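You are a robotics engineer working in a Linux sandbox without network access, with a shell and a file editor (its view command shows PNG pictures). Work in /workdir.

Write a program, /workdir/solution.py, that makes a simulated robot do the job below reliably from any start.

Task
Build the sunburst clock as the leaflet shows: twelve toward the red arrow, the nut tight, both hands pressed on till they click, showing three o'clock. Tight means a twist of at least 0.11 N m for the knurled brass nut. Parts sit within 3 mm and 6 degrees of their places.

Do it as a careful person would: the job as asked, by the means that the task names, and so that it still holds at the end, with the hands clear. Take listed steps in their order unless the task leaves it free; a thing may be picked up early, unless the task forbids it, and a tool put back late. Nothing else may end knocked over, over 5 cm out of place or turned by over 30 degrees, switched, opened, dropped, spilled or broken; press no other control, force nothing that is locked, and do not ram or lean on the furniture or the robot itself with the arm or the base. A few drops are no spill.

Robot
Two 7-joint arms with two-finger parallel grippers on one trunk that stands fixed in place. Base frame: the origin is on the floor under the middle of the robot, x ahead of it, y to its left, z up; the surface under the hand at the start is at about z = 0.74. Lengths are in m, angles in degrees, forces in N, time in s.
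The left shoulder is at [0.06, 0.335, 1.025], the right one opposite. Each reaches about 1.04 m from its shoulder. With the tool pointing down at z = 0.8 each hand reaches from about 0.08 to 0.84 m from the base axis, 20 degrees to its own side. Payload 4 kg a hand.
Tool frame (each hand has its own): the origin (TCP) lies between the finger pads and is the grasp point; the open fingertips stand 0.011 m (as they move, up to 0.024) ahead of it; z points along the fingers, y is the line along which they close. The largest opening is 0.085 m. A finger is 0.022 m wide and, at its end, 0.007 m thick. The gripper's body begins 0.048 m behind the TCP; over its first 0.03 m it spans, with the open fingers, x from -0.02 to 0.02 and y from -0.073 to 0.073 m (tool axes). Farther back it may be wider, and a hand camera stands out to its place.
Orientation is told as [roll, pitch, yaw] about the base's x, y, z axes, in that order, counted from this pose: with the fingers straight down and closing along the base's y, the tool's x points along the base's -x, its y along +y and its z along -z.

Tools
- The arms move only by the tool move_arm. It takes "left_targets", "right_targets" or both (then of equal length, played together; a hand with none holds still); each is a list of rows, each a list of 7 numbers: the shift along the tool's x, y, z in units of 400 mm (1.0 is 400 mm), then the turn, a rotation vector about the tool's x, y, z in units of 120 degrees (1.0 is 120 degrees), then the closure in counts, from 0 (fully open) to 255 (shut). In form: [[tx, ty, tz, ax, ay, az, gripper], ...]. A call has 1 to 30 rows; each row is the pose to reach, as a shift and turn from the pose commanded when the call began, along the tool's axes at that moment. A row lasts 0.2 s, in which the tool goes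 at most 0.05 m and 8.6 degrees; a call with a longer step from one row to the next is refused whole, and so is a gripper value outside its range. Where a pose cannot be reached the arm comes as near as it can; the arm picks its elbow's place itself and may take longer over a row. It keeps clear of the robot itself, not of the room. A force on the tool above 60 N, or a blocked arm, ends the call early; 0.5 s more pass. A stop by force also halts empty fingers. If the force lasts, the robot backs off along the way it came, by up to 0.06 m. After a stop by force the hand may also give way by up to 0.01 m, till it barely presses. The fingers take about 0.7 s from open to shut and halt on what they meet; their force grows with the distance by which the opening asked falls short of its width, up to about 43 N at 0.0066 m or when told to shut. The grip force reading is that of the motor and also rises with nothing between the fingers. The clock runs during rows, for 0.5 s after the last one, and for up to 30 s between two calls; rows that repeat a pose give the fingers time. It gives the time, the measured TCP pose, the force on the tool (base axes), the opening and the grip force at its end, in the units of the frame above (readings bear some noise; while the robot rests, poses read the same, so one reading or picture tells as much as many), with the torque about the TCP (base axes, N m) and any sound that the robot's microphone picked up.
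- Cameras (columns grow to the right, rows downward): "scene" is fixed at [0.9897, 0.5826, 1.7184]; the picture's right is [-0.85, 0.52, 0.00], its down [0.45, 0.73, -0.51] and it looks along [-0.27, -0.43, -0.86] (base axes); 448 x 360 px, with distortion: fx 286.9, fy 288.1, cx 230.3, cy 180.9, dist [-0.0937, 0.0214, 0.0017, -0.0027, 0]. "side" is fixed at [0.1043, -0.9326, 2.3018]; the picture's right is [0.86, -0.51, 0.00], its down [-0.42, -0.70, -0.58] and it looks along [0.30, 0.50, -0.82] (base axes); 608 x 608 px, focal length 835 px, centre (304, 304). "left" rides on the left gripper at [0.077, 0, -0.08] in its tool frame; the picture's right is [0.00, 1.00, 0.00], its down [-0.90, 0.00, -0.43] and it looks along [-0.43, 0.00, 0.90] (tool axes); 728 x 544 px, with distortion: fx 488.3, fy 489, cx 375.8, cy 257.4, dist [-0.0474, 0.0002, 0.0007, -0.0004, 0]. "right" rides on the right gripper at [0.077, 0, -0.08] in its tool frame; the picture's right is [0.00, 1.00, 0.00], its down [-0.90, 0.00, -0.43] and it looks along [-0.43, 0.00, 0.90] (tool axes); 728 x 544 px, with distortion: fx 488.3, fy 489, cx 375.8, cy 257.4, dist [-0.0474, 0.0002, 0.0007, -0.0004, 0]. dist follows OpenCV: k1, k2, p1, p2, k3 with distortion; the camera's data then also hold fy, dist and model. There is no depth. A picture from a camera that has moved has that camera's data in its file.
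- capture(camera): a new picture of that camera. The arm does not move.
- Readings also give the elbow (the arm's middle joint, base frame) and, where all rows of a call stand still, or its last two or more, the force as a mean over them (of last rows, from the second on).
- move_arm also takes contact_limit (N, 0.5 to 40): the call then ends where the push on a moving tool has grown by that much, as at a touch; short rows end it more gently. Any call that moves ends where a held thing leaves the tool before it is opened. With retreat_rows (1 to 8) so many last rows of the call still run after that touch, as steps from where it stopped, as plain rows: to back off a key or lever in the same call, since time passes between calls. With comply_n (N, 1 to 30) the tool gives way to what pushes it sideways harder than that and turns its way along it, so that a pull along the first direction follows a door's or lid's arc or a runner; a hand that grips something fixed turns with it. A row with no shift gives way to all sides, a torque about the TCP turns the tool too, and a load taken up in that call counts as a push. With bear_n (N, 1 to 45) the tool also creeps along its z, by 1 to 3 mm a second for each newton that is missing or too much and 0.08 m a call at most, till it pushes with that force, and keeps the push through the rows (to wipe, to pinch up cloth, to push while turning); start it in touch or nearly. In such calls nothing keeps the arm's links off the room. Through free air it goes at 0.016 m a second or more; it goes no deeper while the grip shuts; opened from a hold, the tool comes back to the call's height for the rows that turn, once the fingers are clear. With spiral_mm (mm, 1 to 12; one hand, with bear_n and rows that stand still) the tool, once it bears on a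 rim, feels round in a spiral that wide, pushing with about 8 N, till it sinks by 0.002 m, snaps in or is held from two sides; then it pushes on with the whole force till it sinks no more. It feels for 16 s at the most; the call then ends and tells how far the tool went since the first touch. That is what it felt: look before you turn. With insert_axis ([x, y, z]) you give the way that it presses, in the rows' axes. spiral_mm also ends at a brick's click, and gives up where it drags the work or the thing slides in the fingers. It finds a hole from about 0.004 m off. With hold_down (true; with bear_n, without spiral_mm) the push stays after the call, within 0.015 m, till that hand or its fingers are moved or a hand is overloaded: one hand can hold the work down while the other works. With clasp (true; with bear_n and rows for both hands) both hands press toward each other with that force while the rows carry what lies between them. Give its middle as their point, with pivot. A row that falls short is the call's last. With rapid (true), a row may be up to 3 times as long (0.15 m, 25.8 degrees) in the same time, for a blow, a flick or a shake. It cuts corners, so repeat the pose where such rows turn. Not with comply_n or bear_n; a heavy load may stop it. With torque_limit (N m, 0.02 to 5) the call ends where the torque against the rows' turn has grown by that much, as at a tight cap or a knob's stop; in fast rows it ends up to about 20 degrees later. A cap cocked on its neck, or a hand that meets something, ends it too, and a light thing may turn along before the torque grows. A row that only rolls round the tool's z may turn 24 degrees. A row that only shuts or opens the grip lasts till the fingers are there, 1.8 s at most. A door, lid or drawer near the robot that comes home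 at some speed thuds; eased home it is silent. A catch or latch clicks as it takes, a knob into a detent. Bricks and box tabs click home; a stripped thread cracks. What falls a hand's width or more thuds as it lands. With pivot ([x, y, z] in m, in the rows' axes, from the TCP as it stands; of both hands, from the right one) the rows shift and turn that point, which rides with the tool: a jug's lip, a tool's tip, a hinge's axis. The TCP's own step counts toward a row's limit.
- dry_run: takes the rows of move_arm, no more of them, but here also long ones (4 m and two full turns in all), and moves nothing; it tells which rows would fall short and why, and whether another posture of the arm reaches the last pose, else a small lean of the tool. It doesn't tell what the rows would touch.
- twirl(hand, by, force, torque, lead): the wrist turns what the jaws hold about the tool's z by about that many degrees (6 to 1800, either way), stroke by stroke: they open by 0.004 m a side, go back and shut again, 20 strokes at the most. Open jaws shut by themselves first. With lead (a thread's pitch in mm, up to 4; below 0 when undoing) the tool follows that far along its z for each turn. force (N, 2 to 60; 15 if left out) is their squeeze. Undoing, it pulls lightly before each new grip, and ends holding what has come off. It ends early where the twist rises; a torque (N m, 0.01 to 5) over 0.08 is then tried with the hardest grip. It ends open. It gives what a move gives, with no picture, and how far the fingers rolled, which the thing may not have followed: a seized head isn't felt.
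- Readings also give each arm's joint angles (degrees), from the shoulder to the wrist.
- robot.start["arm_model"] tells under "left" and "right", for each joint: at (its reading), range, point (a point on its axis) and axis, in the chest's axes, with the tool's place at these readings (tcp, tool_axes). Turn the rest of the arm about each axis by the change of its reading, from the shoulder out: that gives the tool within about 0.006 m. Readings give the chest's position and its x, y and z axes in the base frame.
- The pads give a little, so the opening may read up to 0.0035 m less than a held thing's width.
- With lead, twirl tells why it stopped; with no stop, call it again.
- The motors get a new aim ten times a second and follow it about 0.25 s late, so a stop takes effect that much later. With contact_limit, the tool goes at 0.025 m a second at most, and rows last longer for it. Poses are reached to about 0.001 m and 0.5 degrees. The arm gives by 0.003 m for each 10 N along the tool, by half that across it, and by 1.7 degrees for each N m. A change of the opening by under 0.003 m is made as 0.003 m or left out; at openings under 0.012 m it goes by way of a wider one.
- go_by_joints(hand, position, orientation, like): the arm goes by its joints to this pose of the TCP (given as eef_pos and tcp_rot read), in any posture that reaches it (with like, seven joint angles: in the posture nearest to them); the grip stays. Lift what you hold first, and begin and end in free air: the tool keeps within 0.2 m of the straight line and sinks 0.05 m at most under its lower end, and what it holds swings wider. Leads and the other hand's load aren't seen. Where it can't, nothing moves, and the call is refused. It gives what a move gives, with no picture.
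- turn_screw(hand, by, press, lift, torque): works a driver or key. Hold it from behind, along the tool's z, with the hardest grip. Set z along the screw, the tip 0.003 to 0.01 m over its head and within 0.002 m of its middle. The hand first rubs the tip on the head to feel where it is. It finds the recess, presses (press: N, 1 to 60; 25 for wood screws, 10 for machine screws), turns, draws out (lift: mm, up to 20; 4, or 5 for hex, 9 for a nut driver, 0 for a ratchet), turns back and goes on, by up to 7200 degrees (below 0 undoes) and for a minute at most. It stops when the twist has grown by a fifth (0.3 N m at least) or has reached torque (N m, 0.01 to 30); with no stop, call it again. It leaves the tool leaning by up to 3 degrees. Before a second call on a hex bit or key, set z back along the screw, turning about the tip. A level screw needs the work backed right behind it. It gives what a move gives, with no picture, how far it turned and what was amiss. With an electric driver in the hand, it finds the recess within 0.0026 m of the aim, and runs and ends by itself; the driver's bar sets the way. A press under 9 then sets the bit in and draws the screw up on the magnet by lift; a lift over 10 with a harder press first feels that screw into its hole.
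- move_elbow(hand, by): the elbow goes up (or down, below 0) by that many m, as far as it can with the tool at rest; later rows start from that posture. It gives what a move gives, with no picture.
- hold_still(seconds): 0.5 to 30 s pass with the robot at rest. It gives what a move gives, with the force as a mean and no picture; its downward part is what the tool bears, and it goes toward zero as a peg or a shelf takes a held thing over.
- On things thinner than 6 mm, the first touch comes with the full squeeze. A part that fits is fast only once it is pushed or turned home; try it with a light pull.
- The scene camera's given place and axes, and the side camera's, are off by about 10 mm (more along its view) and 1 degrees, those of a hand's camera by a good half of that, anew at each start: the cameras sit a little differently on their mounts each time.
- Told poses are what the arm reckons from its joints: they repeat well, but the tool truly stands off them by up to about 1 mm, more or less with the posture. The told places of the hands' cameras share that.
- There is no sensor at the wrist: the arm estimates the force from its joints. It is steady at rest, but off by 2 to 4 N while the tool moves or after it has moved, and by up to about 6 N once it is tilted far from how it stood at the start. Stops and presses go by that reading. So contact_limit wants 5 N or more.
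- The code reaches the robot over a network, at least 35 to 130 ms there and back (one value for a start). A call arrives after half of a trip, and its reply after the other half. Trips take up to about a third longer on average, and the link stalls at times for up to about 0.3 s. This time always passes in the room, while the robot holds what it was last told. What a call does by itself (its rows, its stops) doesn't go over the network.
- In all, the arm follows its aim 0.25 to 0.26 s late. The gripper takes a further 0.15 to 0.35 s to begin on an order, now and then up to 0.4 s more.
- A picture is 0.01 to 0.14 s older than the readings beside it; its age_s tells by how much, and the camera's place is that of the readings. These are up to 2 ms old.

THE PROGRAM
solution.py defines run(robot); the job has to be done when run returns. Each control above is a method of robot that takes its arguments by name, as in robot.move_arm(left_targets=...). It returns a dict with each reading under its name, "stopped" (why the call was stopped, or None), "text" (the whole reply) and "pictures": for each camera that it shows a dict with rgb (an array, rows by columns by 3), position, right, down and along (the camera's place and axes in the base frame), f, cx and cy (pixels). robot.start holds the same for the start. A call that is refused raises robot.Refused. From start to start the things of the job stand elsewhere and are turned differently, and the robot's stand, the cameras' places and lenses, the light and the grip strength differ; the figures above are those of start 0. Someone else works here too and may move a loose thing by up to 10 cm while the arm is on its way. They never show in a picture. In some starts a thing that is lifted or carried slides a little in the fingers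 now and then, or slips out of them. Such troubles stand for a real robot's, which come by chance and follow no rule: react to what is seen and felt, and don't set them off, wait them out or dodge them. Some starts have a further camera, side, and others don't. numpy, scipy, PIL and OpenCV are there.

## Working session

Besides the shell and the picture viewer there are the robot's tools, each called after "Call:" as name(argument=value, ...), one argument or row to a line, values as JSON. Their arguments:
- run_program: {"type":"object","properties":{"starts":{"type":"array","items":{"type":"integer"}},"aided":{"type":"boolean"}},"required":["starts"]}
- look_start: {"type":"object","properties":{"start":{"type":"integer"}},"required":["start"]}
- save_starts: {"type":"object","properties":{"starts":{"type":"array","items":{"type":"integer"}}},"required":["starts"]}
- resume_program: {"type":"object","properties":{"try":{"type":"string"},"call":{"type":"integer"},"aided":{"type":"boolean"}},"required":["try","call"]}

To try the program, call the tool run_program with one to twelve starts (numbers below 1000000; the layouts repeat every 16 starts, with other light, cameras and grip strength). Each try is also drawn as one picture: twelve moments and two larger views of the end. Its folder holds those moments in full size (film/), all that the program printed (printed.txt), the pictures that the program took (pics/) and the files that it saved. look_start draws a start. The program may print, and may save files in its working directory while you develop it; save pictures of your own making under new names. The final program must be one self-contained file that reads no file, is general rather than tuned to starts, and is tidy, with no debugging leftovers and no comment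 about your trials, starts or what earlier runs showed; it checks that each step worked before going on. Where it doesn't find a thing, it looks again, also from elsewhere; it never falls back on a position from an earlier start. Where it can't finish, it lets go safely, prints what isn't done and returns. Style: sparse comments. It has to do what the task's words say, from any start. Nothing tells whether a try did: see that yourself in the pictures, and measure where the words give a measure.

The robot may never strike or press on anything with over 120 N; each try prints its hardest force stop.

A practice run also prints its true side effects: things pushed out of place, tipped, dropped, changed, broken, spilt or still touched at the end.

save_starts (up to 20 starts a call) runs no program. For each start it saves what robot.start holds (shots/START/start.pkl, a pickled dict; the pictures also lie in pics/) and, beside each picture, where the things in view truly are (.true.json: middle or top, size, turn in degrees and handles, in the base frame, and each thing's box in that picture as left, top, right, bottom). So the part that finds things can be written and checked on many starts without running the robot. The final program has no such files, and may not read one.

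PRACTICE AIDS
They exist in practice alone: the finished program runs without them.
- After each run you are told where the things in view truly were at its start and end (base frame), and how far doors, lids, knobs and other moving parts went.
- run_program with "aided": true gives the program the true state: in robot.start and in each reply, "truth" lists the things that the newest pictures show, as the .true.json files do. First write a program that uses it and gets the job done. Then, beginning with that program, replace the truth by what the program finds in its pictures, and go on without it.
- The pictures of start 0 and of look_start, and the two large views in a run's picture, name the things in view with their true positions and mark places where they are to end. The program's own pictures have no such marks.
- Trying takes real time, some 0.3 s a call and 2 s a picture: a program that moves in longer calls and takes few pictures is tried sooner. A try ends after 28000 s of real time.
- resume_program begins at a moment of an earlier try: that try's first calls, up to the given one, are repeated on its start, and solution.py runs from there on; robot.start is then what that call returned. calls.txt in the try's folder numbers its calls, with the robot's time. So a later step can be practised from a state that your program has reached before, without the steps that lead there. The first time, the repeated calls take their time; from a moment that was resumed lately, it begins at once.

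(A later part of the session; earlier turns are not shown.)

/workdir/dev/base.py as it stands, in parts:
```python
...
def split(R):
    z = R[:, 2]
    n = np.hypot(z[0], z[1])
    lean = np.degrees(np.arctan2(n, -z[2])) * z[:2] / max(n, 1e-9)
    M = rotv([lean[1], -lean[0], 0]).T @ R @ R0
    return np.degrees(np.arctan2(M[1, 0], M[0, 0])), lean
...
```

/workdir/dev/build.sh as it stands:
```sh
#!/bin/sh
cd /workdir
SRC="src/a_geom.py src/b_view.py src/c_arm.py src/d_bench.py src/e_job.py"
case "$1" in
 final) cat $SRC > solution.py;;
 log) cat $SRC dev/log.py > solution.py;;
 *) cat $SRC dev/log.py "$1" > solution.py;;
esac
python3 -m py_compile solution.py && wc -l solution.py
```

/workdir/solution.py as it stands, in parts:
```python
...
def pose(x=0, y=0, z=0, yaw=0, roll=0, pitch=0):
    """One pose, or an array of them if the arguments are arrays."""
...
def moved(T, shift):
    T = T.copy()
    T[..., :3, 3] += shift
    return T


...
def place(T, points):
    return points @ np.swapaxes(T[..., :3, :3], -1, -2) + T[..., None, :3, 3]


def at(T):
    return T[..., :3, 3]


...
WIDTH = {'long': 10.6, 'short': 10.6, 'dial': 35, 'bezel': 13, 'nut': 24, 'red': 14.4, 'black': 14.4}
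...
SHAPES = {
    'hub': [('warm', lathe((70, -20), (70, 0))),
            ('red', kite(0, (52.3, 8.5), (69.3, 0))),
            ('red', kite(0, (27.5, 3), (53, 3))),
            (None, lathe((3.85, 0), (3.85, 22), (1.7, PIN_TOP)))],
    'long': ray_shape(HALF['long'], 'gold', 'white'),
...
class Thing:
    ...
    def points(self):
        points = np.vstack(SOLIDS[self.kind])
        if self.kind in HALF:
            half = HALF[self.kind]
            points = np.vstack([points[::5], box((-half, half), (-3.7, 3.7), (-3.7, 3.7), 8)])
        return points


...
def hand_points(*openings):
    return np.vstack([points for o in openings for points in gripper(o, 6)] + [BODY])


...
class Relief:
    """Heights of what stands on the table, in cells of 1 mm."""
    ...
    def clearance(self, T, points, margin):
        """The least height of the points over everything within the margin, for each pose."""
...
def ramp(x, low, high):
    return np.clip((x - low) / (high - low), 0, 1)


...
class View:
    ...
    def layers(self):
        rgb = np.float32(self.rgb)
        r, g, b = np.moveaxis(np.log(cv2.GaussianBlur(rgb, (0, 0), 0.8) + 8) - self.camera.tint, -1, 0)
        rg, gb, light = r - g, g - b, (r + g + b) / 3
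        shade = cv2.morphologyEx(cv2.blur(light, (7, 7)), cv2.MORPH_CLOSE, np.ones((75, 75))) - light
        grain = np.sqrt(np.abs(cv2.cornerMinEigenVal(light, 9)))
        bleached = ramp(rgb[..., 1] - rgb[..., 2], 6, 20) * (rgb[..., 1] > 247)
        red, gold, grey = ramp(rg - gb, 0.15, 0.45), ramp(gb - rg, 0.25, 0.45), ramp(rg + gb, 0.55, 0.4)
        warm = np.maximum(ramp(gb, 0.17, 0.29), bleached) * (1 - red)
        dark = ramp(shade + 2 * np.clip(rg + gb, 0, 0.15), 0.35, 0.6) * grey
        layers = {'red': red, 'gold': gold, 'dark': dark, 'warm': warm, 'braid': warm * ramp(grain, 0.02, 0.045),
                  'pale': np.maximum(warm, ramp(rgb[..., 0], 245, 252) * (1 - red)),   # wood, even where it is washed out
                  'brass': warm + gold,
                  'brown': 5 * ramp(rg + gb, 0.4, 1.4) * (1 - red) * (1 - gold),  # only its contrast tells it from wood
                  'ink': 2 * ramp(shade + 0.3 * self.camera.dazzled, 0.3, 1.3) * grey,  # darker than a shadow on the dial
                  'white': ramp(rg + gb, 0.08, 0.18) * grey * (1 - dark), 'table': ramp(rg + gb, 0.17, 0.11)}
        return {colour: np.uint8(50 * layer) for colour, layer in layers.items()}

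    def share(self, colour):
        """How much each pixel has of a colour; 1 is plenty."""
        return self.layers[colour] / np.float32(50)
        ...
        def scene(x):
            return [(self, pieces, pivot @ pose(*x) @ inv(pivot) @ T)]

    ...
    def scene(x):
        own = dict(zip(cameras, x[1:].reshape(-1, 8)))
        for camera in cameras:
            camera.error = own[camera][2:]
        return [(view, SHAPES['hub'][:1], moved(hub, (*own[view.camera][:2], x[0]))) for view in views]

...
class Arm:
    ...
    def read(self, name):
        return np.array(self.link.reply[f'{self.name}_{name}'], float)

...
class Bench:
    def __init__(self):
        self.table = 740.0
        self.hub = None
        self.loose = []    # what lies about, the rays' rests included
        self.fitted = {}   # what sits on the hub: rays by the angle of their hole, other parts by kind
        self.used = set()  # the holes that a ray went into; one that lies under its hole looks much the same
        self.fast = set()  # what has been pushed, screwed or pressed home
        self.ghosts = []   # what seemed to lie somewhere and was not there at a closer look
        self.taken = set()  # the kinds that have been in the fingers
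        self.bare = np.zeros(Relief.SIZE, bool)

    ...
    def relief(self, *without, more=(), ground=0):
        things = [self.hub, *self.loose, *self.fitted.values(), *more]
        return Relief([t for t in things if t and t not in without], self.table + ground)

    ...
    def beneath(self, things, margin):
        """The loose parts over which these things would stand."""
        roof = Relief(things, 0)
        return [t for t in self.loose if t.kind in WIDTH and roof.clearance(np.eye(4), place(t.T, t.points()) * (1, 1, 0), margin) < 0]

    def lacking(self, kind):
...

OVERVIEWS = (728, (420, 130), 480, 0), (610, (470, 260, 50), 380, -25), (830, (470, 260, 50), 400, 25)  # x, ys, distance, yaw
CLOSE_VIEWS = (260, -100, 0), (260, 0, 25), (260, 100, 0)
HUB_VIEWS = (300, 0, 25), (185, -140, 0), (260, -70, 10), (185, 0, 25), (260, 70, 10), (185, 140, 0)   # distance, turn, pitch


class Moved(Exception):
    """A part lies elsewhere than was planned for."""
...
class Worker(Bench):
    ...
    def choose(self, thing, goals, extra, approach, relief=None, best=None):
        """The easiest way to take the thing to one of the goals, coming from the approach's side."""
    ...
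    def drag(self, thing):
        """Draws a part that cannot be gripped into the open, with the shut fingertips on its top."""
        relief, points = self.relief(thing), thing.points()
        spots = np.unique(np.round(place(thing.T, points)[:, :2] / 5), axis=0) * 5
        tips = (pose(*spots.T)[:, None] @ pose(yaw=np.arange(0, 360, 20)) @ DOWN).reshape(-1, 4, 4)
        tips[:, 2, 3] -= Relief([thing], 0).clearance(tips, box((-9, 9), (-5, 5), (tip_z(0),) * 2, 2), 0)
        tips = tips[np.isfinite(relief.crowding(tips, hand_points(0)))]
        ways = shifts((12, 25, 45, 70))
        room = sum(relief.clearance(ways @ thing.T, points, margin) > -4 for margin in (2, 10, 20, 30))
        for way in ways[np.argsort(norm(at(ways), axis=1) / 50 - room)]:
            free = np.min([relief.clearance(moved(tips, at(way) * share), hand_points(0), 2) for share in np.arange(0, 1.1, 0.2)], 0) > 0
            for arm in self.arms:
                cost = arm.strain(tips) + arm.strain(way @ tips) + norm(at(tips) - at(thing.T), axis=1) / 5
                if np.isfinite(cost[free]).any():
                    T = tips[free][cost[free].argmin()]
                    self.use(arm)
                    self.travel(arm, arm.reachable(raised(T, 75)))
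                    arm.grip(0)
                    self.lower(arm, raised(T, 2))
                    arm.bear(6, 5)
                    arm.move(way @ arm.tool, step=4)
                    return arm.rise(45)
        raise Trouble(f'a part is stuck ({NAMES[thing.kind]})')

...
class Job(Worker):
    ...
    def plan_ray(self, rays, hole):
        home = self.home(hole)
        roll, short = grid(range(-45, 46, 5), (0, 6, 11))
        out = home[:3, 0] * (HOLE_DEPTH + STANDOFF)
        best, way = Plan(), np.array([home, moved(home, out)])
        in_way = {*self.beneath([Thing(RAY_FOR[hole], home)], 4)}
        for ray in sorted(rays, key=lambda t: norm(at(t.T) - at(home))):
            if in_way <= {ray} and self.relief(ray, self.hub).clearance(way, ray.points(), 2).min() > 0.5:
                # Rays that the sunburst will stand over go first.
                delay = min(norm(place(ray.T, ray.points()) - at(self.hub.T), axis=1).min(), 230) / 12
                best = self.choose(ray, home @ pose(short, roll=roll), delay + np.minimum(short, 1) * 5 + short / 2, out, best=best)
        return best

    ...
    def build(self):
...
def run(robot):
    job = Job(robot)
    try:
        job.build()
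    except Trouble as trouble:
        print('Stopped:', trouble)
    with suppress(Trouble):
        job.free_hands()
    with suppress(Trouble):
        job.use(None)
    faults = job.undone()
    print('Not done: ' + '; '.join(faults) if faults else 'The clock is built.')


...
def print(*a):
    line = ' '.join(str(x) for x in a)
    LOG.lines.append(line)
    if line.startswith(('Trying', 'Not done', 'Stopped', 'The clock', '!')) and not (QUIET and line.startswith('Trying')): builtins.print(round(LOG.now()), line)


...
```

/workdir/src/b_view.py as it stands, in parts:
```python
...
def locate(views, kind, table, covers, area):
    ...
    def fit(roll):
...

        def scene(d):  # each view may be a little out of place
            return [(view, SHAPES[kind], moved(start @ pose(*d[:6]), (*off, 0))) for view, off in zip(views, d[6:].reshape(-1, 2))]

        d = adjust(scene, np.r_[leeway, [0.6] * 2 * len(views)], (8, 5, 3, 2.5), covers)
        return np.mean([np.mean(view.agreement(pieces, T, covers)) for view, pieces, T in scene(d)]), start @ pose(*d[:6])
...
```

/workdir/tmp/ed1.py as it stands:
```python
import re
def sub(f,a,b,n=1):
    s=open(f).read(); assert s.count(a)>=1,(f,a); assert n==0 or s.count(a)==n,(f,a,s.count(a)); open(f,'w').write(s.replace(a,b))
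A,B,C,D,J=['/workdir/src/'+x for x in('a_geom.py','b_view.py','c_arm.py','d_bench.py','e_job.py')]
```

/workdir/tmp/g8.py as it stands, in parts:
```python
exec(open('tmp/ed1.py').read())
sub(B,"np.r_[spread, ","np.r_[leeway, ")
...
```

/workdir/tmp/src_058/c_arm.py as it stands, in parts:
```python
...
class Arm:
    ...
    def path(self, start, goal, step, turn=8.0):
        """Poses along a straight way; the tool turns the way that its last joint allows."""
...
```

```bash
cd /workdir; cat > tmp/g9.py <<'EOF'
exec(open('tmp/ed1.py').read())
sub(B,"""        layers = {'red': red, 'gold': gold, 'dark': dark, 'warm': warm, 'braid': warm * ramp(grain, 0.02, 0.045),
                  'pale': np.maximum(warm, ramp(rgb[..., 0], 245, 252) * (1 - red)),   # wood, even where it is washed out
                  'brass': warm + gold,
                  'brown': 5 * ramp(rg + gb, 0.4, 1.4) * (1 - red) * (1 - gold),  # only its contrast tells it from wood
                  'ink': 2 * ramp(shade + 0.3 * self.camera.dazzled, 0.3, 1.3) * grey,  # darker than a shadow on the dial
                  'white': ramp(rg + gb, 0.08, 0.18) * grey * (1 - dark), 'table': ramp(rg + gb, 0.17, 0.11)}
""","""        layers = {
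            'red': red, 'gold': gold, 'dark': dark, 'warm': warm, 'brass': warm + gold,
            'braid': warm * ramp(grain, 0.02, 0.045),
            'white': ramp(rg + gb, 0.08, 0.18) * grey * (1 - dark),
            'table': ramp(rg + gb, 0.17, 0.11),
            'pale': np.maximum(warm, ramp(rgb[..., 0], 245, 252) * (1 - red)),    # wood, even where it is washed out
            'brown': 5 * ramp(rg + gb, 0.4, 1.4) * (1 - red) * (1 - gold),        # only its contrast tells it from wood
            'ink': 2 * ramp(shade + 0.3 * self.camera.dazzled, 0.3, 1.3) * grey,  # darker than a shadow on the dial
        }
""")
sub(B,"""        def scene(d):  # each view may be a little out of place
            return [(view, SHAPES[kind], moved(start @ pose(*d[:6]), (*off, 0))) for view, off in zip(views, d[6:].reshape(-1, 2))]
""","""        def scene(d):  # each view may be a little out of place
            T = start @ pose(*d[:6])
            return [(view, SHAPES[kind], moved(T, (*off, 0))) for view, off in zip(views, d[6:].reshape(-1, 2))]
""")
sub(D,"""        self.loose = []    # what lies about, the rays' rests included
        self.fitted = {}   # what sits on the hub: rays by the angle of their hole, other parts by kind
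        self.used = set()  # the holes that a ray went into; one that lies under its hole looks much the same
        self.fast = set()  # what has been pushed, screwed or pressed home
        self.ghosts = []   # what seemed to lie somewhere and was not there at a closer look
        self.taken = set()  # the kinds that have been in the fingers
""","""        self.loose = []     # what lies about, the rays' rests included
        self.fitted = {}    # what sits on the hub: rays by the angle of their hole, other parts by kind
        self.used = set()   # the holes that a ray went into; one that lies under its hole looks much the same
        self.fast = set()   # what has been pushed, screwed or pressed home
        self.taken = set()  # the kinds that have been in the fingers
        self.ghosts = []    # what seemed to lie somewhere and was not there at a closer look
""")
sub(D,"""        roof = Relief(things, 0)
        return [t for t in self.loose if t.kind in WIDTH and roof.clearance(np.eye(4), place(t.T, t.points()) * (1, 1, 0), margin) < 0]
""","""        roof, floor = Relief(things, 0), np.diag([1.0, 1.0, 0.0, 1.0])
        return [t for t in self.loose if t.kind in WIDTH and roof.clearance(floor @ t.T, t.points(), margin) < 0]
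""")
sub(J,"""            free = np.min([relief.clearance(moved(tips, at(way) * share), hand_points(0), 2) for share in np.arange(0, 1.1, 0.2)], 0) > 0
""","""            stages = [moved(tips, at(way) * share) for share in np.linspace(0, 1, 6)]
            free = np.all([relief.clearance(stage, hand_points(0), 2) > 0 for stage in stages], 0)
""")
sub(J,"""                best = self.choose(ray, home @ pose(short, roll=roll), delay + np.minimum(short, 1) * 5 + short / 2, out, best=best)
""","""                cost = delay + np.minimum(short, 1) * 5 + short / 2
                best = self.choose(ray, home @ pose(short, roll=roll), cost, out, best=best)
""")
sub(J,"""OVERVIEWS = (728, (420, 130), 480, 0), (610, (470, 260, 50), 380, -25), (830, (470, 260, 50), 400, 25)  # x, ys, distance, yaw
CLOSE_VIEWS = (260, -100, 0), (260, 0, 25), (260, 100, 0)
HUB_VIEWS = (300, 0, 25), (185, -140, 0), (260, -70, 10), (185, 0, 25), (260, 70, 10), (185, 140, 0)   # distance, turn, pitch
""","""# x, ys, distance, yaw
OVERVIEWS = (728, (420, 130), 480, 0), (610, (470, 260, 50), 380, -25), (830, (470, 260, 50), 400, 25)
# distance, turn, pitch
CLOSE_VIEWS = (260, -100, 0), (260, 0, 25), (260, 100, 0)
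HUB_VIEWS = (300, 0, 25), (185, -140, 0), (260, -70, 10), (185, 0, 25), (260, 70, 10), (185, 140, 0)
""")
sub(J,"""        job.build()
    except Trouble as trouble:
""","""        job.build()
    except Exception as trouble:
""")
EOF
python3 tmp/g9.py; awk 'length>126{print FILENAME": "FNR": "length}' src/*.py; dev/build.sh final; python3 -m pyflakes solution.py 2>&1 | head; grep -n -E "DEBUG|open\(|print\(" solution.py
python3 - <<'EOF'
import ast,re,collections
s=open('/workdir/solution.py').read(); t=ast.parse(s)
names=[n.name for n in ast.walk(t) if isinstance(n,(ast.FunctionDef,ast.ClassDef))]+[x.id for n in t.body if isinstance(n,ast.Assign) for tt in n.targets for x in ast.walk(tt) if isinstance(x,ast.Name)]
print([n for n in set(names) if len(re.findall(r'\b'+n+r'\b',s))<2])
EOF
```

```text
src/a_geom.py: 220: 130
src/a_geom.py: 228: 127
src/b_view.py: 80: 127
src/d_bench.py: 11: 130
1724 solution.py
python3.13: No module named pyflakes
1686:                print('Trying again:', trouble)
1718:        print('Stopped:', trouble)
1724:    print('Not done: ' + '; '.join(faults) if faults else 'The clock is built.')
[]
```

Call:
run_program(
  starts=[320,321,322,323,324,325,326],
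)

```text
start 320: the program ran to its end; ended at 764 s after 426 calls; force stops 0; side effects: none; picture: runs/058_start320/film.png
truly, at the start (base frame, m): long gold ray middle [0.709, 0.274, 0.758], turned -84.0 degrees; long gold ray middle [0.714, 0.222, 0.758], turned -84.0 degrees; long gold ray middle [0.72, 0.17, 0.758], turned -84.0 degrees; long gold ray middle [0.725, 0.119, 0.758], turned -84.0 degrees; short brown ray middle [0.599, -0.279, 0.758], turned -74.0 degrees; short brown ray middle [0.613, -0.329, 0.758], turned -74.0 degrees; short brown ray middle [0.627, -0.379, 0.758], turned -74.0 degrees; short brown ray middle [0.64, -0.429, 0.758], turned -74.0 degrees; clock dial middle [0.871, 0.426, 0.747], turned -131.0 degrees; plaited bezel middle [0.796, -0.217, 0.746], turned -55.0 degrees; knurled brass nut middle [0.507, 0.168, 0.744], turned 114.0 degrees; short red hand middle [0.519, -0.319, 0.744], turned -92.0 degrees; long black hand middle [0.575, -0.032, 0.744], turned 21.0 degrees; ray rest middle [0.715, 0.196, 0.749], turned -84.0 degrees; clock hub middle [0.695, 0.0, 0.778], turned -90.0 degrees; ray rest middle [0.617, -0.354, 0.749], turned -74.0 degrees
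truly, at the end (base frame, m): long gold ray middle [0.696, 0.1, 0.764], turned -2.0 degrees; long gold ray middle [0.697, -0.098, 0.766], turned -178.0 degrees; long gold ray middle [0.596, -0.001, 0.765], turned 93.0 degrees; long gold ray middle [0.794, 0.001, 0.766], turned -89.0 degrees; short brown ray middle [0.754, 0.06, 0.766], turned -46.0 degrees; short brown ray middle [0.754, -0.058, 0.765], turned -135.0 degrees; short brown ray middle [0.637, 0.059, 0.767], turned 43.0 degrees; short brown ray middle [0.637, -0.059, 0.765], turned 138.0 degrees; clock dial middle [0.695, 0.001, 0.784], turned -90.0 degrees; plaited bezel middle [0.697, 0.001, 0.784], turned 22.0 degrees; knurled brass nut middle [0.695, 0.001, 0.795], turned -174.0 degrees; short red hand middle [0.695, -0.013, 0.805], turned -90.0 degrees; long black hand middle [0.716, 0.0, 0.813], turned -91.0 degrees; ray rest middle [0.616, -0.355, 0.749], turned -75.0 degrees
The clock is built.

start 321: the program ran to its end; ended at 848 s after 463 calls; force stops 0; side effects: none; picture: runs/058_start321/film.png
truly, at the start (base frame, m): long gold ray middle [0.621, 0.472, 0.758], turned -104.0 degrees; long gold ray middle [0.608, 0.421, 0.758], turned -104.0 degrees; long gold ray middle [0.596, 0.371, 0.758], turned -104.0 degrees; long gold ray middle [0.584, 0.32, 0.758], turned -104.0 degrees; short brown ray middle [0.578, -0.143, 0.758], turned -96.0 degrees; short brown ray middle [0.573, -0.194, 0.758], turned -96.0 degrees; short brown ray middle [0.568, -0.246, 0.758], turned -96.0 degrees; short brown ray middle [0.563, -0.298, 0.758], turned -96.0 degrees; clock dial middle [0.763, 0.253, 0.747], turned 110.0 degrees; plaited bezel middle [0.785, -0.202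, 0.746], turned 49.0 degrees; knurled brass nut middle [0.581, 0.164, 0.744], turned 158.0 degrees; short red hand middle [0.663, -0.404, 0.744], turned -152.0 degrees; long black hand middle [0.531, -0.415, 0.744], turned -106.0 degrees; clock hub middle [0.695, 0.05, 0.778], turned -90.0 degrees; ray rest middle [0.6, 0.396, 0.749], turned -104.0 degrees; ray rest middle [0.568, -0.22, 0.749], turned -96.0 degrees
truly, at the end (base frame, m): long gold ray middle [0.695, 0.148, 0.764], turned 0.0 degrees; long gold ray middle [0.697, -0.049, 0.766], turned -178.0 degrees; long gold ray middle [0.597, 0.05, 0.765], turned 88.0 degrees; long gold ray middle [0.795, 0.051, 0.766], turned -88.0 degrees; short brown ray middle [0.637, 0.109, 0.767], turned 45.0 degrees; short brown ray middle [0.754, 0.109, 0.766], turned -40.0 degrees; short brown ray middle [0.636, -0.009, 0.765], turned 133.0 degrees; short brown ray middle [0.755, -0.008, 0.765], turned -134.0 degrees; clock dial middle [0.695, 0.05, 0.784], turned -90.0 degrees; plaited bezel middle [0.697, 0.05, 0.784], turned 93.0 degrees; knurled brass nut middle [0.696, 0.05, 0.795], turned -177.0 degrees; short red hand middle [0.696, 0.036, 0.805], turned -89.0 degrees; long black hand middle [0.717, 0.05, 0.813], turned -89.0 degrees; ray rest middle [0.599, 0.396, 0.749], turned -104.0 degrees; ray rest middle [0.568, -0.22, 0.749], turned -95.0 degrees
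Trying again: the grip missed (long black hand)
The clock is built.

start 322: the program ran to its end; ended at 1182 s after 628 calls; force stops 0; side effects: ck bezel broken; picture: runs/058_start322/film.png
truly, at the start (base frame, m): long gold ray middle [0.565, 0.403, 0.758], turned -57.0 degrees; long gold ray middle [0.594, 0.36, 0.758], turned -57.0 degrees; long gold ray middle [0.622, 0.316, 0.758], turned -57.0 degrees; long gold ray middle [0.65, 0.273, 0.758], turned -57.0 degrees; short brown ray middle [0.566, -0.215, 0.758], turned -95.0 degrees; short brown ray middle [0.561, -0.267, 0.758], turned -95.0 degrees; short brown ray middle [0.556, -0.318, 0.758], turned -95.0 degrees; short brown ray middle [0.552, -0.37, 0.758], turned -95.0 degrees; clock dial middle [0.822, 0.373, 0.747], turned -78.0 degrees; plaited bezel middle [0.716, -0.146, 0.746], turned 20.0 degrees; knurled brass nut middle [0.64, 0.491, 0.744], turned -169.0 degrees; short red hand middle [0.878, -0.013, 0.744], turned -45.0 degrees; long black hand middle [0.76, -0.282, 0.744], turned 106.0 degrees; ray rest middle [0.606, 0.337, 0.749], turned -57.0 degrees; ray rest middle [0.556, -0.292, 0.749], turned -95.0 degrees; clock hub middle [0.695, 0.05, 0.778], turned -90.0 degrees
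truly, at the end (base frame, m): long gold ray middle [0.697, -0.049, 0.766], turned -179.0 degrees; long gold ray middle [0.596, 0.048, 0.765], turned 91.0 degrees; long gold ray middle [0.694, 0.15, 0.764], turned 1.0 degrees; long gold ray middle [0.794, 0.05, 0.766], turned -91.0 degrees; short brown ray middle [0.754, 0.111, 0.766], turned -45.0 degrees; short brown ray middle [0.634, 0.109, 0.767], turned 47.0 degrees; short brown ray middle [0.637, -0.01, 0.765], turned 137.0 degrees; short brown ray middle [0.754, -0.009, 0.765], turned -137.0 degrees; clock dial middle [0.695, 0.05, 0.785], turned -89.0 degrees; plaited bezel middle [0.702, -0.4, 0.746], turned 19.0 degrees; knurled brass nut middle [0.64, 0.491, 0.744], turned -169.0 degrees; short red hand middle [0.878, -0.013, 0.744], turned -45.0 degrees; long black hand middle [0.76, -0.282, 0.744], turned 106.0 degrees; ray rest middle [0.556, -0.291, 0.749], turned -95.0 degrees; ray rest middle [0.605, 0.337, 0.749], turned -57.0 degrees
Trying again: the right arm did not get where it was sent
Trying again: a part is not where it was (bezel)
Trying again: a part was not found (bezel)
Trying again: a part is not where it was (bezel)
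Trying again: a part was not found (bezel)
Trying again: the fingers met something on the way down
Trying again: a part is not where it was (bezel)
Stopped: a part was not found (bezel)
Not done: bezel: not in place; nut: not in place; short red hand: not in place; long black hand: not in place

start 323: the program ran to its end; ended at 992 s after 530 calls; force stops 0; side effects: none; picture: runs/058_start323/film.png
truly, at the start (base frame, m): long gold ray middle [0.559, 0.358, 0.758], turned -92.0 degrees; long gold ray middle [0.557, 0.306, 0.758], turned -92.0 degrees; long gold ray middle [0.555, 0.254, 0.758], turned -92.0 degrees; long gold ray middle [0.554, 0.202, 0.758], turned -92.0 degrees; short brown ray middle [0.545, -0.177, 0.758], turned -83.0 degrees; short brown ray middle [0.551, -0.229, 0.758], turned -83.0 degrees; short brown ray middle [0.558, -0.28, 0.758], turned -83.0 degrees; short brown ray middle [0.565, -0.332, 0.758], turned -83.0 degrees; clock dial middle [0.785, 0.206, 0.747], turned -74.0 degrees; plaited bezel middle [0.707, -0.281, 0.746], turned -178.0 degrees; knurled brass nut middle [0.669, 0.306, 0.744], turned -82.0 degrees; short red hand middle [0.867, -0.346, 0.744], turned -64.0 degrees; long black hand middle [0.719, -0.155, 0.744], turned -36.0 degrees; ray rest middle [0.554, 0.28, 0.749], turned -92.0 degrees; ray rest middle [0.552, -0.255, 0.749], turned -83.0 degrees; clock hub middle [0.695, 0.0, 0.778], turned -90.0 degrees
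truly, at the end (base frame, m): long gold ray middle [0.697, 0.099, 0.764], turned -2.0 degrees; long gold ray middle [0.597, 0.001, 0.765], turned 88.0 degrees; long gold ray middle [0.696, -0.099, 0.766], turned -178.0 degrees; long gold ray middle [0.794, -0.001, 0.766], turned -90.0 degrees; short brown ray middle [0.638, 0.06, 0.767], turned 43.0 degrees; short brown ray middle [0.636, -0.057, 0.765], turned 134.0 degrees; short brown ray middle [0.755, 0.059, 0.766], turned -46.0 degrees; short brown ray middle [0.754, -0.059, 0.765], turned -134.0 degrees; clock dial middle [0.696, 0.0, 0.784], turned -91.0 degrees; plaited bezel middle [0.697, 0.0, 0.784], turned 177.0 degrees; knurled brass nut middle [0.696, 0.0, 0.795], turned -29.0 degrees; short red hand middle [0.696, -0.013, 0.805], turned -90.0 degrees; long black hand middle [0.717, 0.0, 0.813], turned -91.0 degrees; ray rest middle [0.553, 0.28, 0.749], turned -92.0 degrees; ray rest middle [0.551, -0.255, 0.749], turned -83.0 degrees
Trying again: a part is out of reach (short brown rays)
Trying again: a part was not found (short brown rays)
The clock is built.

start 324: the program ran to its end; ended at 756 s after 435 calls; force stops 0; side effects: none; picture: runs/058_start324/film.png
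truly, at the start (base frame, m): long gold ray middle [0.601, 0.449, 0.758], turned -83.0 degrees; long gold ray middle [0.607, 0.397, 0.758], turned -83.0 degrees; long gold ray middle [0.613, 0.345, 0.758], turned -83.0 degrees; long gold ray middle [0.619, 0.294, 0.758], turned -83.0 degrees; short brown ray middle [0.639, -0.096, 0.758], turned -90.0 degrees; short brown ray middle [0.64, -0.148, 0.758], turned -90.0 degrees; short brown ray middle [0.64, -0.2, 0.758], turned -90.0 degrees; short brown ray middle [0.641, -0.252, 0.758], turned -90.0 degrees; clock dial middle [0.77, 0.407, 0.747], turned -146.0 degrees; plaited bezel middle [0.795, -0.12, 0.746], turned 36.0 degrees; knurled brass nut middle [0.501, 0.431, 0.744], turned 129.0 degrees; short red hand middle [0.576, 0.097, 0.744], turned -15.0 degrees; long black hand middle [0.767, -0.309, 0.744], turned -1.0 degrees; ray rest middle [0.607, 0.371, 0.749], turned -83.0 degrees; clock hub middle [0.695, 0.15, 0.778], turned -90.0 degrees; ray rest middle [0.638, -0.174, 0.749], turned -90.0 degrees
truly, at the end (base frame, m): long gold ray middle [0.696, 0.248, 0.764], turned 0.0 degrees; long gold ray middle [0.697, 0.05, 0.766], turned -178.0 degrees; long gold ray middle [0.597, 0.149, 0.765], turned 90.0 degrees; long gold ray middle [0.794, 0.149, 0.766], turned -89.0 degrees; short brown ray middle [0.755, 0.09, 0.765], turned -139.0 degrees; short brown ray middle [0.637, 0.089, 0.765], turned 136.0 degrees; short brown ray middle [0.754, 0.208, 0.766], turned -46.0 degrees; short brown ray middle [0.637, 0.207, 0.767], turned 47.0 degrees; clock dial middle [0.696, 0.149, 0.784], turned -90.0 degrees; plaited bezel middle [0.695, 0.148, 0.784], turned 85.0 degrees; knurled brass nut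 middle [0.696, 0.149, 0.795], turned 59.0 degrees; short red hand middle [0.696, 0.136, 0.805], turned -89.0 degrees; long black hand middle [0.717, 0.15, 0.813], turned -89.0 degrees; ray rest middle [0.607, 0.37, 0.749], turned -83.0 degrees
The clock is built.

start 325: the program ran to its end; ended at 954 s after 516 calls; force stops 0; side effects: none; picture: runs/058_start325/film.png
truly, at the start (base frame, m): long gold ray middle [0.642, 0.389, 0.758], turned -75.0 degrees; long gold ray middle [0.656, 0.339, 0.758], turned -75.0 degrees; long gold ray middle [0.67, 0.289, 0.758], turned -75.0 degrees; long gold ray middle [0.684, 0.239, 0.758], turned -75.0 degrees; short brown ray middle [0.595, -0.183, 0.758], turned -90.0 degrees; short brown ray middle [0.595, -0.235, 0.758], turned -90.0 degrees; short brown ray middle [0.595, -0.287, 0.758], turned -90.0 degrees; short brown ray middle [0.595, -0.339, 0.758], turned -90.0 degrees; clock dial middle [0.879, 0.293, 0.747], turned 153.0 degrees; plaited bezel middle [0.745, -0.258, 0.746], turned 105.0 degrees; knurled brass nut middle [0.61, 0.069, 0.744], turned -97.0 degrees; short red hand middle [0.594, 0.0, 0.744], turned 62.0 degrees; long black hand middle [0.631, -0.064, 0.744], turned -69.0 degrees; ray rest middle [0.592, -0.261, 0.749], turned -90.0 degrees; ray rest middle [0.66, 0.313, 0.749], turned -75.0 degrees; clock hub middle [0.745, 0.05, 0.778], turned -90.0 degrees
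truly, at the end (base frame, m): long gold ray middle [0.747, 0.148, 0.764], turned -3.0 degrees; long gold ray middle [0.647, 0.048, 0.765], turned 90.0 degrees; long gold ray middle [0.747, -0.051, 0.766], turned 179.0 degrees; long gold ray middle [0.845, 0.048, 0.766], turned -91.0 degrees; short brown ray middle [0.805, 0.107, 0.766], turned -47.0 degrees; short brown ray middle [0.805, -0.012, 0.765], turned -138.0 degrees; short brown ray middle [0.686, -0.01, 0.765], turned 135.0 degrees; short brown ray middle [0.687, 0.107, 0.767], turned 46.0 degrees; clock dial middle [0.746, 0.048, 0.784], turned -89.0 degrees; plaited bezel middle [0.746, 0.047, 0.784], turned -136.0 degrees; knurled brass nut middle [0.746, 0.049, 0.795], turned 52.0 degrees; short red hand middle [0.745, 0.036, 0.805], turned -92.0 degrees; long black hand middle [0.767, 0.049, 0.813], turned -90.0 degrees; ray rest middle [0.592, -0.261, 0.749], turned -90.0 degrees; ray rest middle [0.66, 0.312, 0.749], turned -75.0 degrees
The clock is built.

start 326: the program ran to its end; ended at 849 s after 458 calls; force stops 0; side effects: none; picture: runs/058_start326/film.png
truly, at the start (base frame, m): long gold ray middle [0.673, 0.285, 0.758], turned -92.0 degrees; long gold ray middle [0.671, 0.233, 0.758], turned -92.0 degrees; long gold ray middle [0.669, 0.181, 0.758], turned -92.0 degrees; long gold ray middle [0.666, 0.129, 0.758], turned -92.0 degrees; short brown ray middle [0.581, -0.283, 0.758], turned -89.0 degrees; short brown ray middle [0.582, -0.335, 0.758], turned -89.0 degrees; short brown ray middle [0.583, -0.387, 0.758], turned -89.0 degrees; short brown ray middle [0.584, -0.439, 0.758], turned -89.0 degrees; clock dial middle [0.827, 0.139, 0.747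], turned 123.0 degrees; plaited bezel middle [0.796, -0.23, 0.746], turned -173.0 degrees; knurled brass nut middle [0.597, 0.349, 0.744], turned -53.0 degrees; short red hand middle [0.567, -0.186, 0.744], turned 157.0 degrees; long black hand middle [0.671, -0.441, 0.744], turned -156.0 degrees; ray rest middle [0.58, -0.361, 0.749], turned -89.0 degrees; ray rest middle [0.667, 0.207, 0.749], turned -92.0 degrees; clock hub middle [0.695, -0.05, 0.778], turned -90.0 degrees
truly, at the end (base frame, m): long gold ray middle [0.694, 0.049, 0.764], turned 0.0 degrees; long gold ray middle [0.596, -0.052, 0.765], turned 94.0 degrees; long gold ray middle [0.698, -0.148, 0.766], turned -178.0 degrees; long gold ray middle [0.794, -0.048, 0.766], turned -88.0 degrees; short brown ray middle [0.754, 0.009, 0.766], turned -47.0 degrees; short brown ray middle [0.635, 0.008, 0.767], turned 48.0 degrees; short brown ray middle [0.755, -0.107, 0.765], turned -132.0 degrees; short brown ray middle [0.637, -0.11, 0.765], turned 137.0 degrees; clock dial middle [0.695, -0.05, 0.784], turned -90.0 degrees; plaited bezel middle [0.694, -0.051, 0.784], turned 110.0 degrees; knurled brass nut middle [0.695, -0.05, 0.795], turned -134.0 degrees; short red hand middle [0.695, -0.063, 0.805], turned -90.0 degrees; long black hand middle [0.717, -0.049, 0.813], turned -89.0 degrees; ray rest middle [0.579, -0.36, 0.749], turned -89.0 degrees
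The clock is built.
```

```bash
cd /workdir
ls runs/058_start322 runs/058_start322/film; ls runs/058_start322/pics | wc -l; cat runs/058_start322/printed.txt; head -c 1500 runs/058_start322/calls.txt
```

```text
runs/058_start322:
calls.txt
film
film.png
pics
printed.txt
solution.py

runs/058_start322/film:
00_0s.png
01_39s.png
02_97s.png
03_136s.png
04_195s.png
05_269s.png
06_417s.png
07_581s.png
08_734s.png
09_862s.png
10_1064s.png
11_1182s.png
332
Trying again: the right arm did not get where it was sent
Trying again: a part is not where it was (bezel)
Trying again: a part was not found (bezel)
Trying again: a part is not where it was (bezel)
Trying again: a part was not found (bezel)
Trying again: the fingers met something on the way down
Trying again: a part is not where it was (bezel)
Stopped: a part was not found (bezel)
Not done: bezel: not in place; nut: not in place; short red hand: not in place; long black hand: not in place
1 4.7 s move_arm
2 6.4 s move_arm
3 11.1 s move_arm
4 12.8 s move_arm
5 12.9 s capture
6 15.6 s move_arm
7 15.7 s capture
8 18.8 s move_arm
9 21.6 s move_arm
10 21.7 s capture
11 24.6 s move_arm
12 24.6 s capture
13 28.7 s move_arm
14 28.8 s capture
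15 33.3 s move_arm
16 34.7 s move_arm
17 34.7 s capture
18 35.5 s move_arm
19 38.5 s move_arm
20 38.8 s capture
21 41.4 s move_arm
22 42.8 s move_arm
23 42.9 s capture
24 43.7 s move_arm
25 46.9 s move_arm
26 46.9 s capture
27 49.4 s move_arm
28 50.7 s move_arm
29 50.8 s capture
30 51.6 s move_arm
31 56.2 s move_arm
32 57.8 s move_arm
33 61.4 s move_arm
34 61.5 s capture
35 66.3 s move_arm
36 66.3 s capture
37 69.3 s move_arm
38 69.4 s capture
39 72.0 s move_arm
40 73.4 s move_arm
41 73.5 s capture
42 74.3 s move_arm
43 77.4 s move_arm
44 77.5 s capture
45 80.5 s move_arm
46 80.6 s capture
47 91.5 s move_arm
48 95.1 s move_arm
49 97.2 s move_arm
50 98.6 s move_arm
51 98.7 s capture
52 100.1 s move_arm
53 101.1 s move_arm
54 102.7 s move_arm
55 103.6 s move_arm
56 104.8 s move_arm
57 105.6 s move_arm
58 108.0 s move_arm
59 109.4 s move_arm
60 110.7 s move_arm
61 111.9 s move_arm
62 112.9 s move_arm
63 115.4 s move_arm
64 116.6 s move_arm
65 119.8 s move_arm
66 122.0 s move_arm
67 122.8 s move_elbow
68 126.4 s move_arm
69 126.5 s capture
70 128.4 s move_elbow
71 130.6 s move_arm
72 132.0 s move_arm
73 133.4 s move_arm
74 133.4 s capture
75 134.8 s move_arm
76 135.7 s move_arm
77 137.3 s move_arm
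78 138.3 s move_arm
79 139.6 s move_a
```

View /workdir/runs/058_start322/film.png

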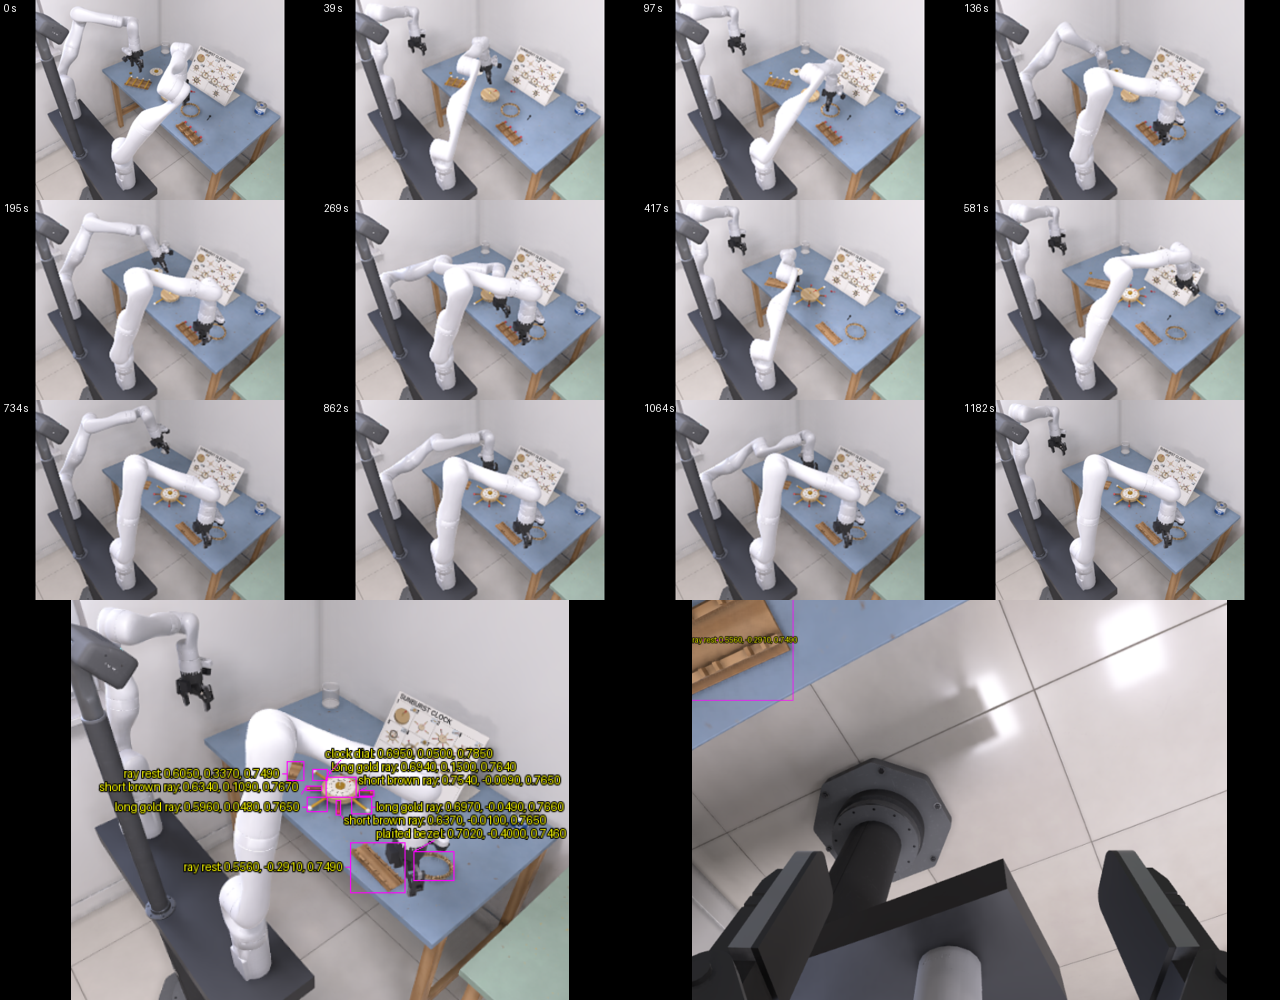

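```bash
cd /workdir/runs/058_start322; awk '$2>470 && $2<610' calls.txt | tr '\n' ';' | sed 's/ s move_arm//g'; echo; ls pics | grep png | tr '\n' ' ' | cut -c1-1500; cat pics/$(ls pics | grep json | head -1) | head -c 600
```

```text
298 470.2;299 470.3 s capture;300 474.6;301 478.6;302 478.7 s capture;303 482.3;304 483.7;305 485.0;306 485.1 s capture;307 486.3;308 487.3;309 488.9;310 489.8;311 491.0;312 492.4;313 496.5;314 497.4;315 498.7;316 499.7;317 500.6;318 503.9;319 504.9;320 508.1;321 508.8;322 510.4;323 511.4;324 512.1;325 513.3;326 514.5;327 515.3;328 518.8;329 520.4;330 520.5 s capture;331 525.0;332 526.6;333 530.1;334 530.2 s capture;335 532.9;336 533.0 s capture;337 536.2;338 539.0;339 539.1 s capture;340 541.7;341 541.7 s capture;342 549.1;343 549.2 s capture;344 552.8;345 554.2;346 555.5;347 555.6 s capture;348 556.5;349 558.5;350 559.9;351 559.9 s capture;352 563.8;353 563.9 s capture;354 568.4;355 571.2;356 571.2 s capture;357 573.9;358 573.9 s capture;359 577.1;360 580.6;361 580.7 s capture;362 583.3;363 583.4 s capture;364 592.3;365 597.3;366 597.4 s capture;367 601.2;368 601.2 s capture;369 605.0;370 605.1 s capture;371 609.0;372 609.1 s capture;
000_left.png 000_right.png 000_scene.png 000_side.png 007_left.png 009_left.png 013_right.png 016_right.png 018_right.png 022_right.png 026_right.png 029_right.png 033_right.png 037_right.png 044_left.png 046_left.png 049_left.png 052_left.png 056_left.png 058_left.png 065_right.png 087_left.png 093_left.png 104_left.png 115_left.png 120_left.png 131_left.png 143_left.png 147_left.png 158_left.png 169_left.png 173_left.png 183_left.png 194_left.png 199_left.png 209_left.png 219_left.png 235_left.png 239_right.png 245_right.png 254_right.png 266_right.png 271_right.png 280_right.png 291_right.png 295_right.png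 305_right.png 315_right.png 319_left.png 323_left.png 330_left.png 341_left.png 344_right.png 348_right.png 374_right.png 378_left.png 380_left.png 383_right.png 385_right.png 388_right.png 392_right.png 396_right.png 398_right.png 401_left.png 403_left.png 407_right.png 409_right.png 412_left.png 414_left.png 416_left.png 418_left.png 421_left.png 423_left.png 426_right.png 428_right.png 430_right.png 434_left.png 436_left.png 438_left.png 440_left.png 442_left.png 444_left.png 448_right.png 450_right.png 452_right.png 458_left.png 460_left.png 462_left.png 465_right.png 467_right.png 471_left.png 474_left.png 477_right.png 479_right.png 481_right.png 486_right.png 490_right.png 492_right.png 497_left.png 499_left.png 502_right.png 504_right.png 508_left.png 510_left.png 512_left.png 515_left.png 517_left.png 519_left.png 522_right.png 524_right.png 526_right.png 530_le
{"position": [0.4307, 0.1942, 1.0915], "right": [0.0017, 1.0, 0.0015], "down": [0.9024, -0.0021, 0.4309], "along": [0.4309, 0.0007, -0.9024], "f": 488.3, "cx": 375.8, "cy": 257.4, "fy": 489.0, "dist": [-0.0474, 0.0002, 0.0007, -0.0004, 0], "model": "radial", "age_s": 0.044}
```

```bash
cd /workdir; cat > dev/pics.py <<'EOF'
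import sys,glob,os,cv2,numpy as np
# python3 dev/pics.py RUNDIR t0 t1 [cols scale] : montage of the program's pictures taken between two times
d=sys.argv[1]; t0,t1=map(float,sys.argv[2:4]); cols=int(sys.argv[4]) if len(sys.argv)>4 else 3; sc=float(sys.argv[5]) if len(sys.argv)>5 else 0.5
caps=[l.split() for l in open(d+'/calls.txt') if 'capture' in l]
P=sorted(p for p in glob.glob(d+'/pics/*.png') if not os.path.basename(p).startswith('000'))
P.sort(key=lambda p:int(os.path.basename(p).split('_')[0]))
ims=[]
for c,p in zip(caps,P):
    if t0<=float(c[1])<=t1:
        im=cv2.resize(cv2.imread(p),None,fx=sc,fy=sc,interpolation=cv2.INTER_AREA)
        cv2.putText(im,'%s %ss %s'%(c[0],c[1],os.path.basename(p)[:-4]),(4,16),0,0.5,(0,255,0),2); ims.append(im)
while len(ims)%cols: ims.append(ims[0]*0)
cv2.imwrite('/workdir/tmp/pics.png',np.vstack([np.hstack(ims[k:k+cols]) for k in range(0,len(ims),cols)])); print(len(caps),len(P),len(ims))
EOF
python3 dev/pics.py runs/058_start322 515 584 3 0.5
```

```text
162 162 15
```

View /workdir/tmp/pics.png

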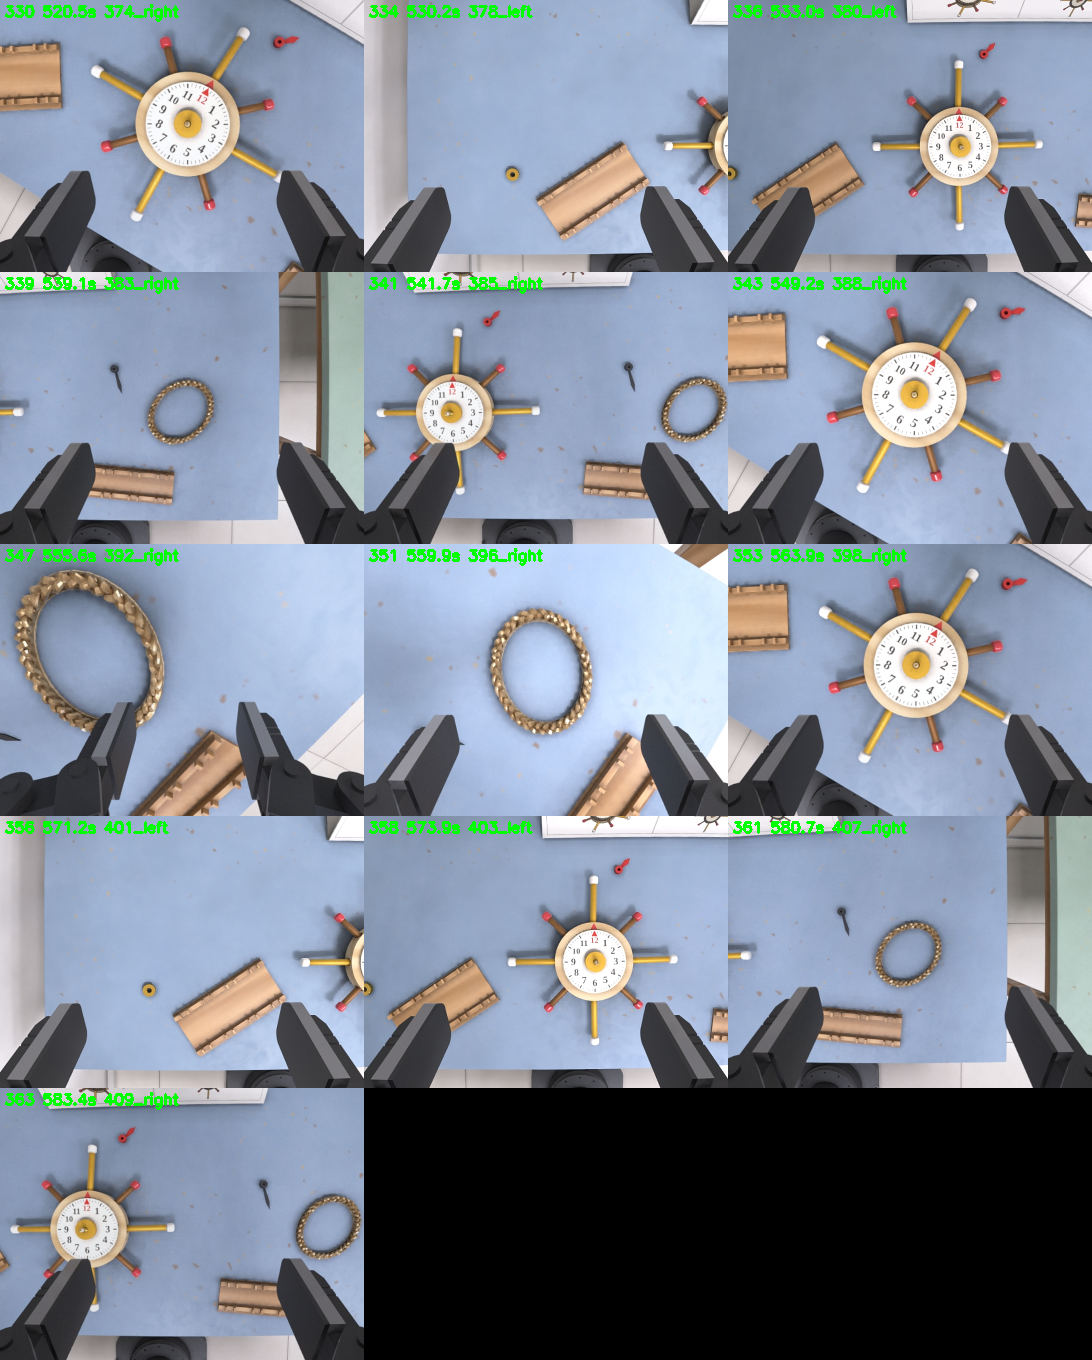

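```bash
cd /workdir; python3 dev/pics.py runs/058_start322 440 515 3 0.5; awk '$2>440 && $2<470' runs/058_start322/calls.txt | tr '\n' ';' | sed 's/ s move_arm//g'; cat dev/restore.py | head -40
```

```text
162 162 6
277 442.0;278 442.0 s capture;279 444.9;280 446.2;281 447.4;282 447.4 s capture;283 448.6;284 450.1;285 451.1;286 452.5;287 453.7;288 457.4;289 457.5 s capture;290 458.7;291 459.7;292 460.6;293 463.4;294 464.4;295 465.3;296 466.3;297 468.3;

def restore(robot, run, index, closure=(0, 0), look=True):
    """Job as it was at a shot (resume at that capture's call)."""
    S = pickle.load(open('/workdir/runs/%s/shots.pkl' % run, 'rb')); s = S[index]; w = s['world']
    if 'time_s' not in robot.start or 'arm_model' not in robot.start: builtins.print('! keys', list(robot.start)[:40])
    job = Job(robot)
    job.table = w['table']; job.hub = Thing('hub', w['hub'].copy()); job.loose = [Thing(k, T.copy()) for k, T in w['loose']]
    job.fitted = {key: Thing(k, T.copy()) for key, (k, T) in w['fitted'].items()}; job.fast = set(w['fast']); job.used = {k for k in job.fitted if k in RAY_FOR}
    arms = {a.name: a for a in job.arms}
    for t in S[:index + 1]: arms[t['arm']].camera.error = t['error']; arms[t['arm']].camera.tint = t['tint']
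    for a, c in zip(job.arms, closure): a.closure = c; a.parked = a.name != s['arm']
    def view(t):
        p = dict(t['pic']); p['rgb'] = cv2.imdecode(p['rgb'], 1); return View(p, arms[t['arm']].camera, t['tool'], t['opening'])
    for t in S[:index]:
        if t['tag'] == 'overview': job.note_bare(view(t))
    if s['tag'] == 'inspect': job.check_clock(view(s)); job.seen_by = arms[s['arm']]
    if s['held']: arms[s['arm']].held = Thing(s['held'][0], s['tool'] @ s['held'][1]); arms[s['arm']].hold = s['held'][1]
    LOG.shots.clear(); LOG.lines.clear()
    return job, arms[s['arm']]


def verbose(job, arm):
    play = Arm.play
    def p(a, steps, closures=None, **o):
        try: return play(a, steps, closures, **o)
        finally: print('! %.0f n%d c%d' % (LOG.now(), len(steps), a.closure), at(a.tool).round(1), 'open %.1f grip %.0f' % (a.opening, a.read('grasp_force')), a.read('contact_force'), a.read('moment')[2], job.link.sound or '')
    Arm.play = p


def truth(robot, arm, *names):
    r = robot.capture(camera=arm.name)
    print('! truth', [(t['name'].split()[-1], t['centre'], t['yaw']) for t in r['truth'] if any(n in t['name'] for n in names)])
```

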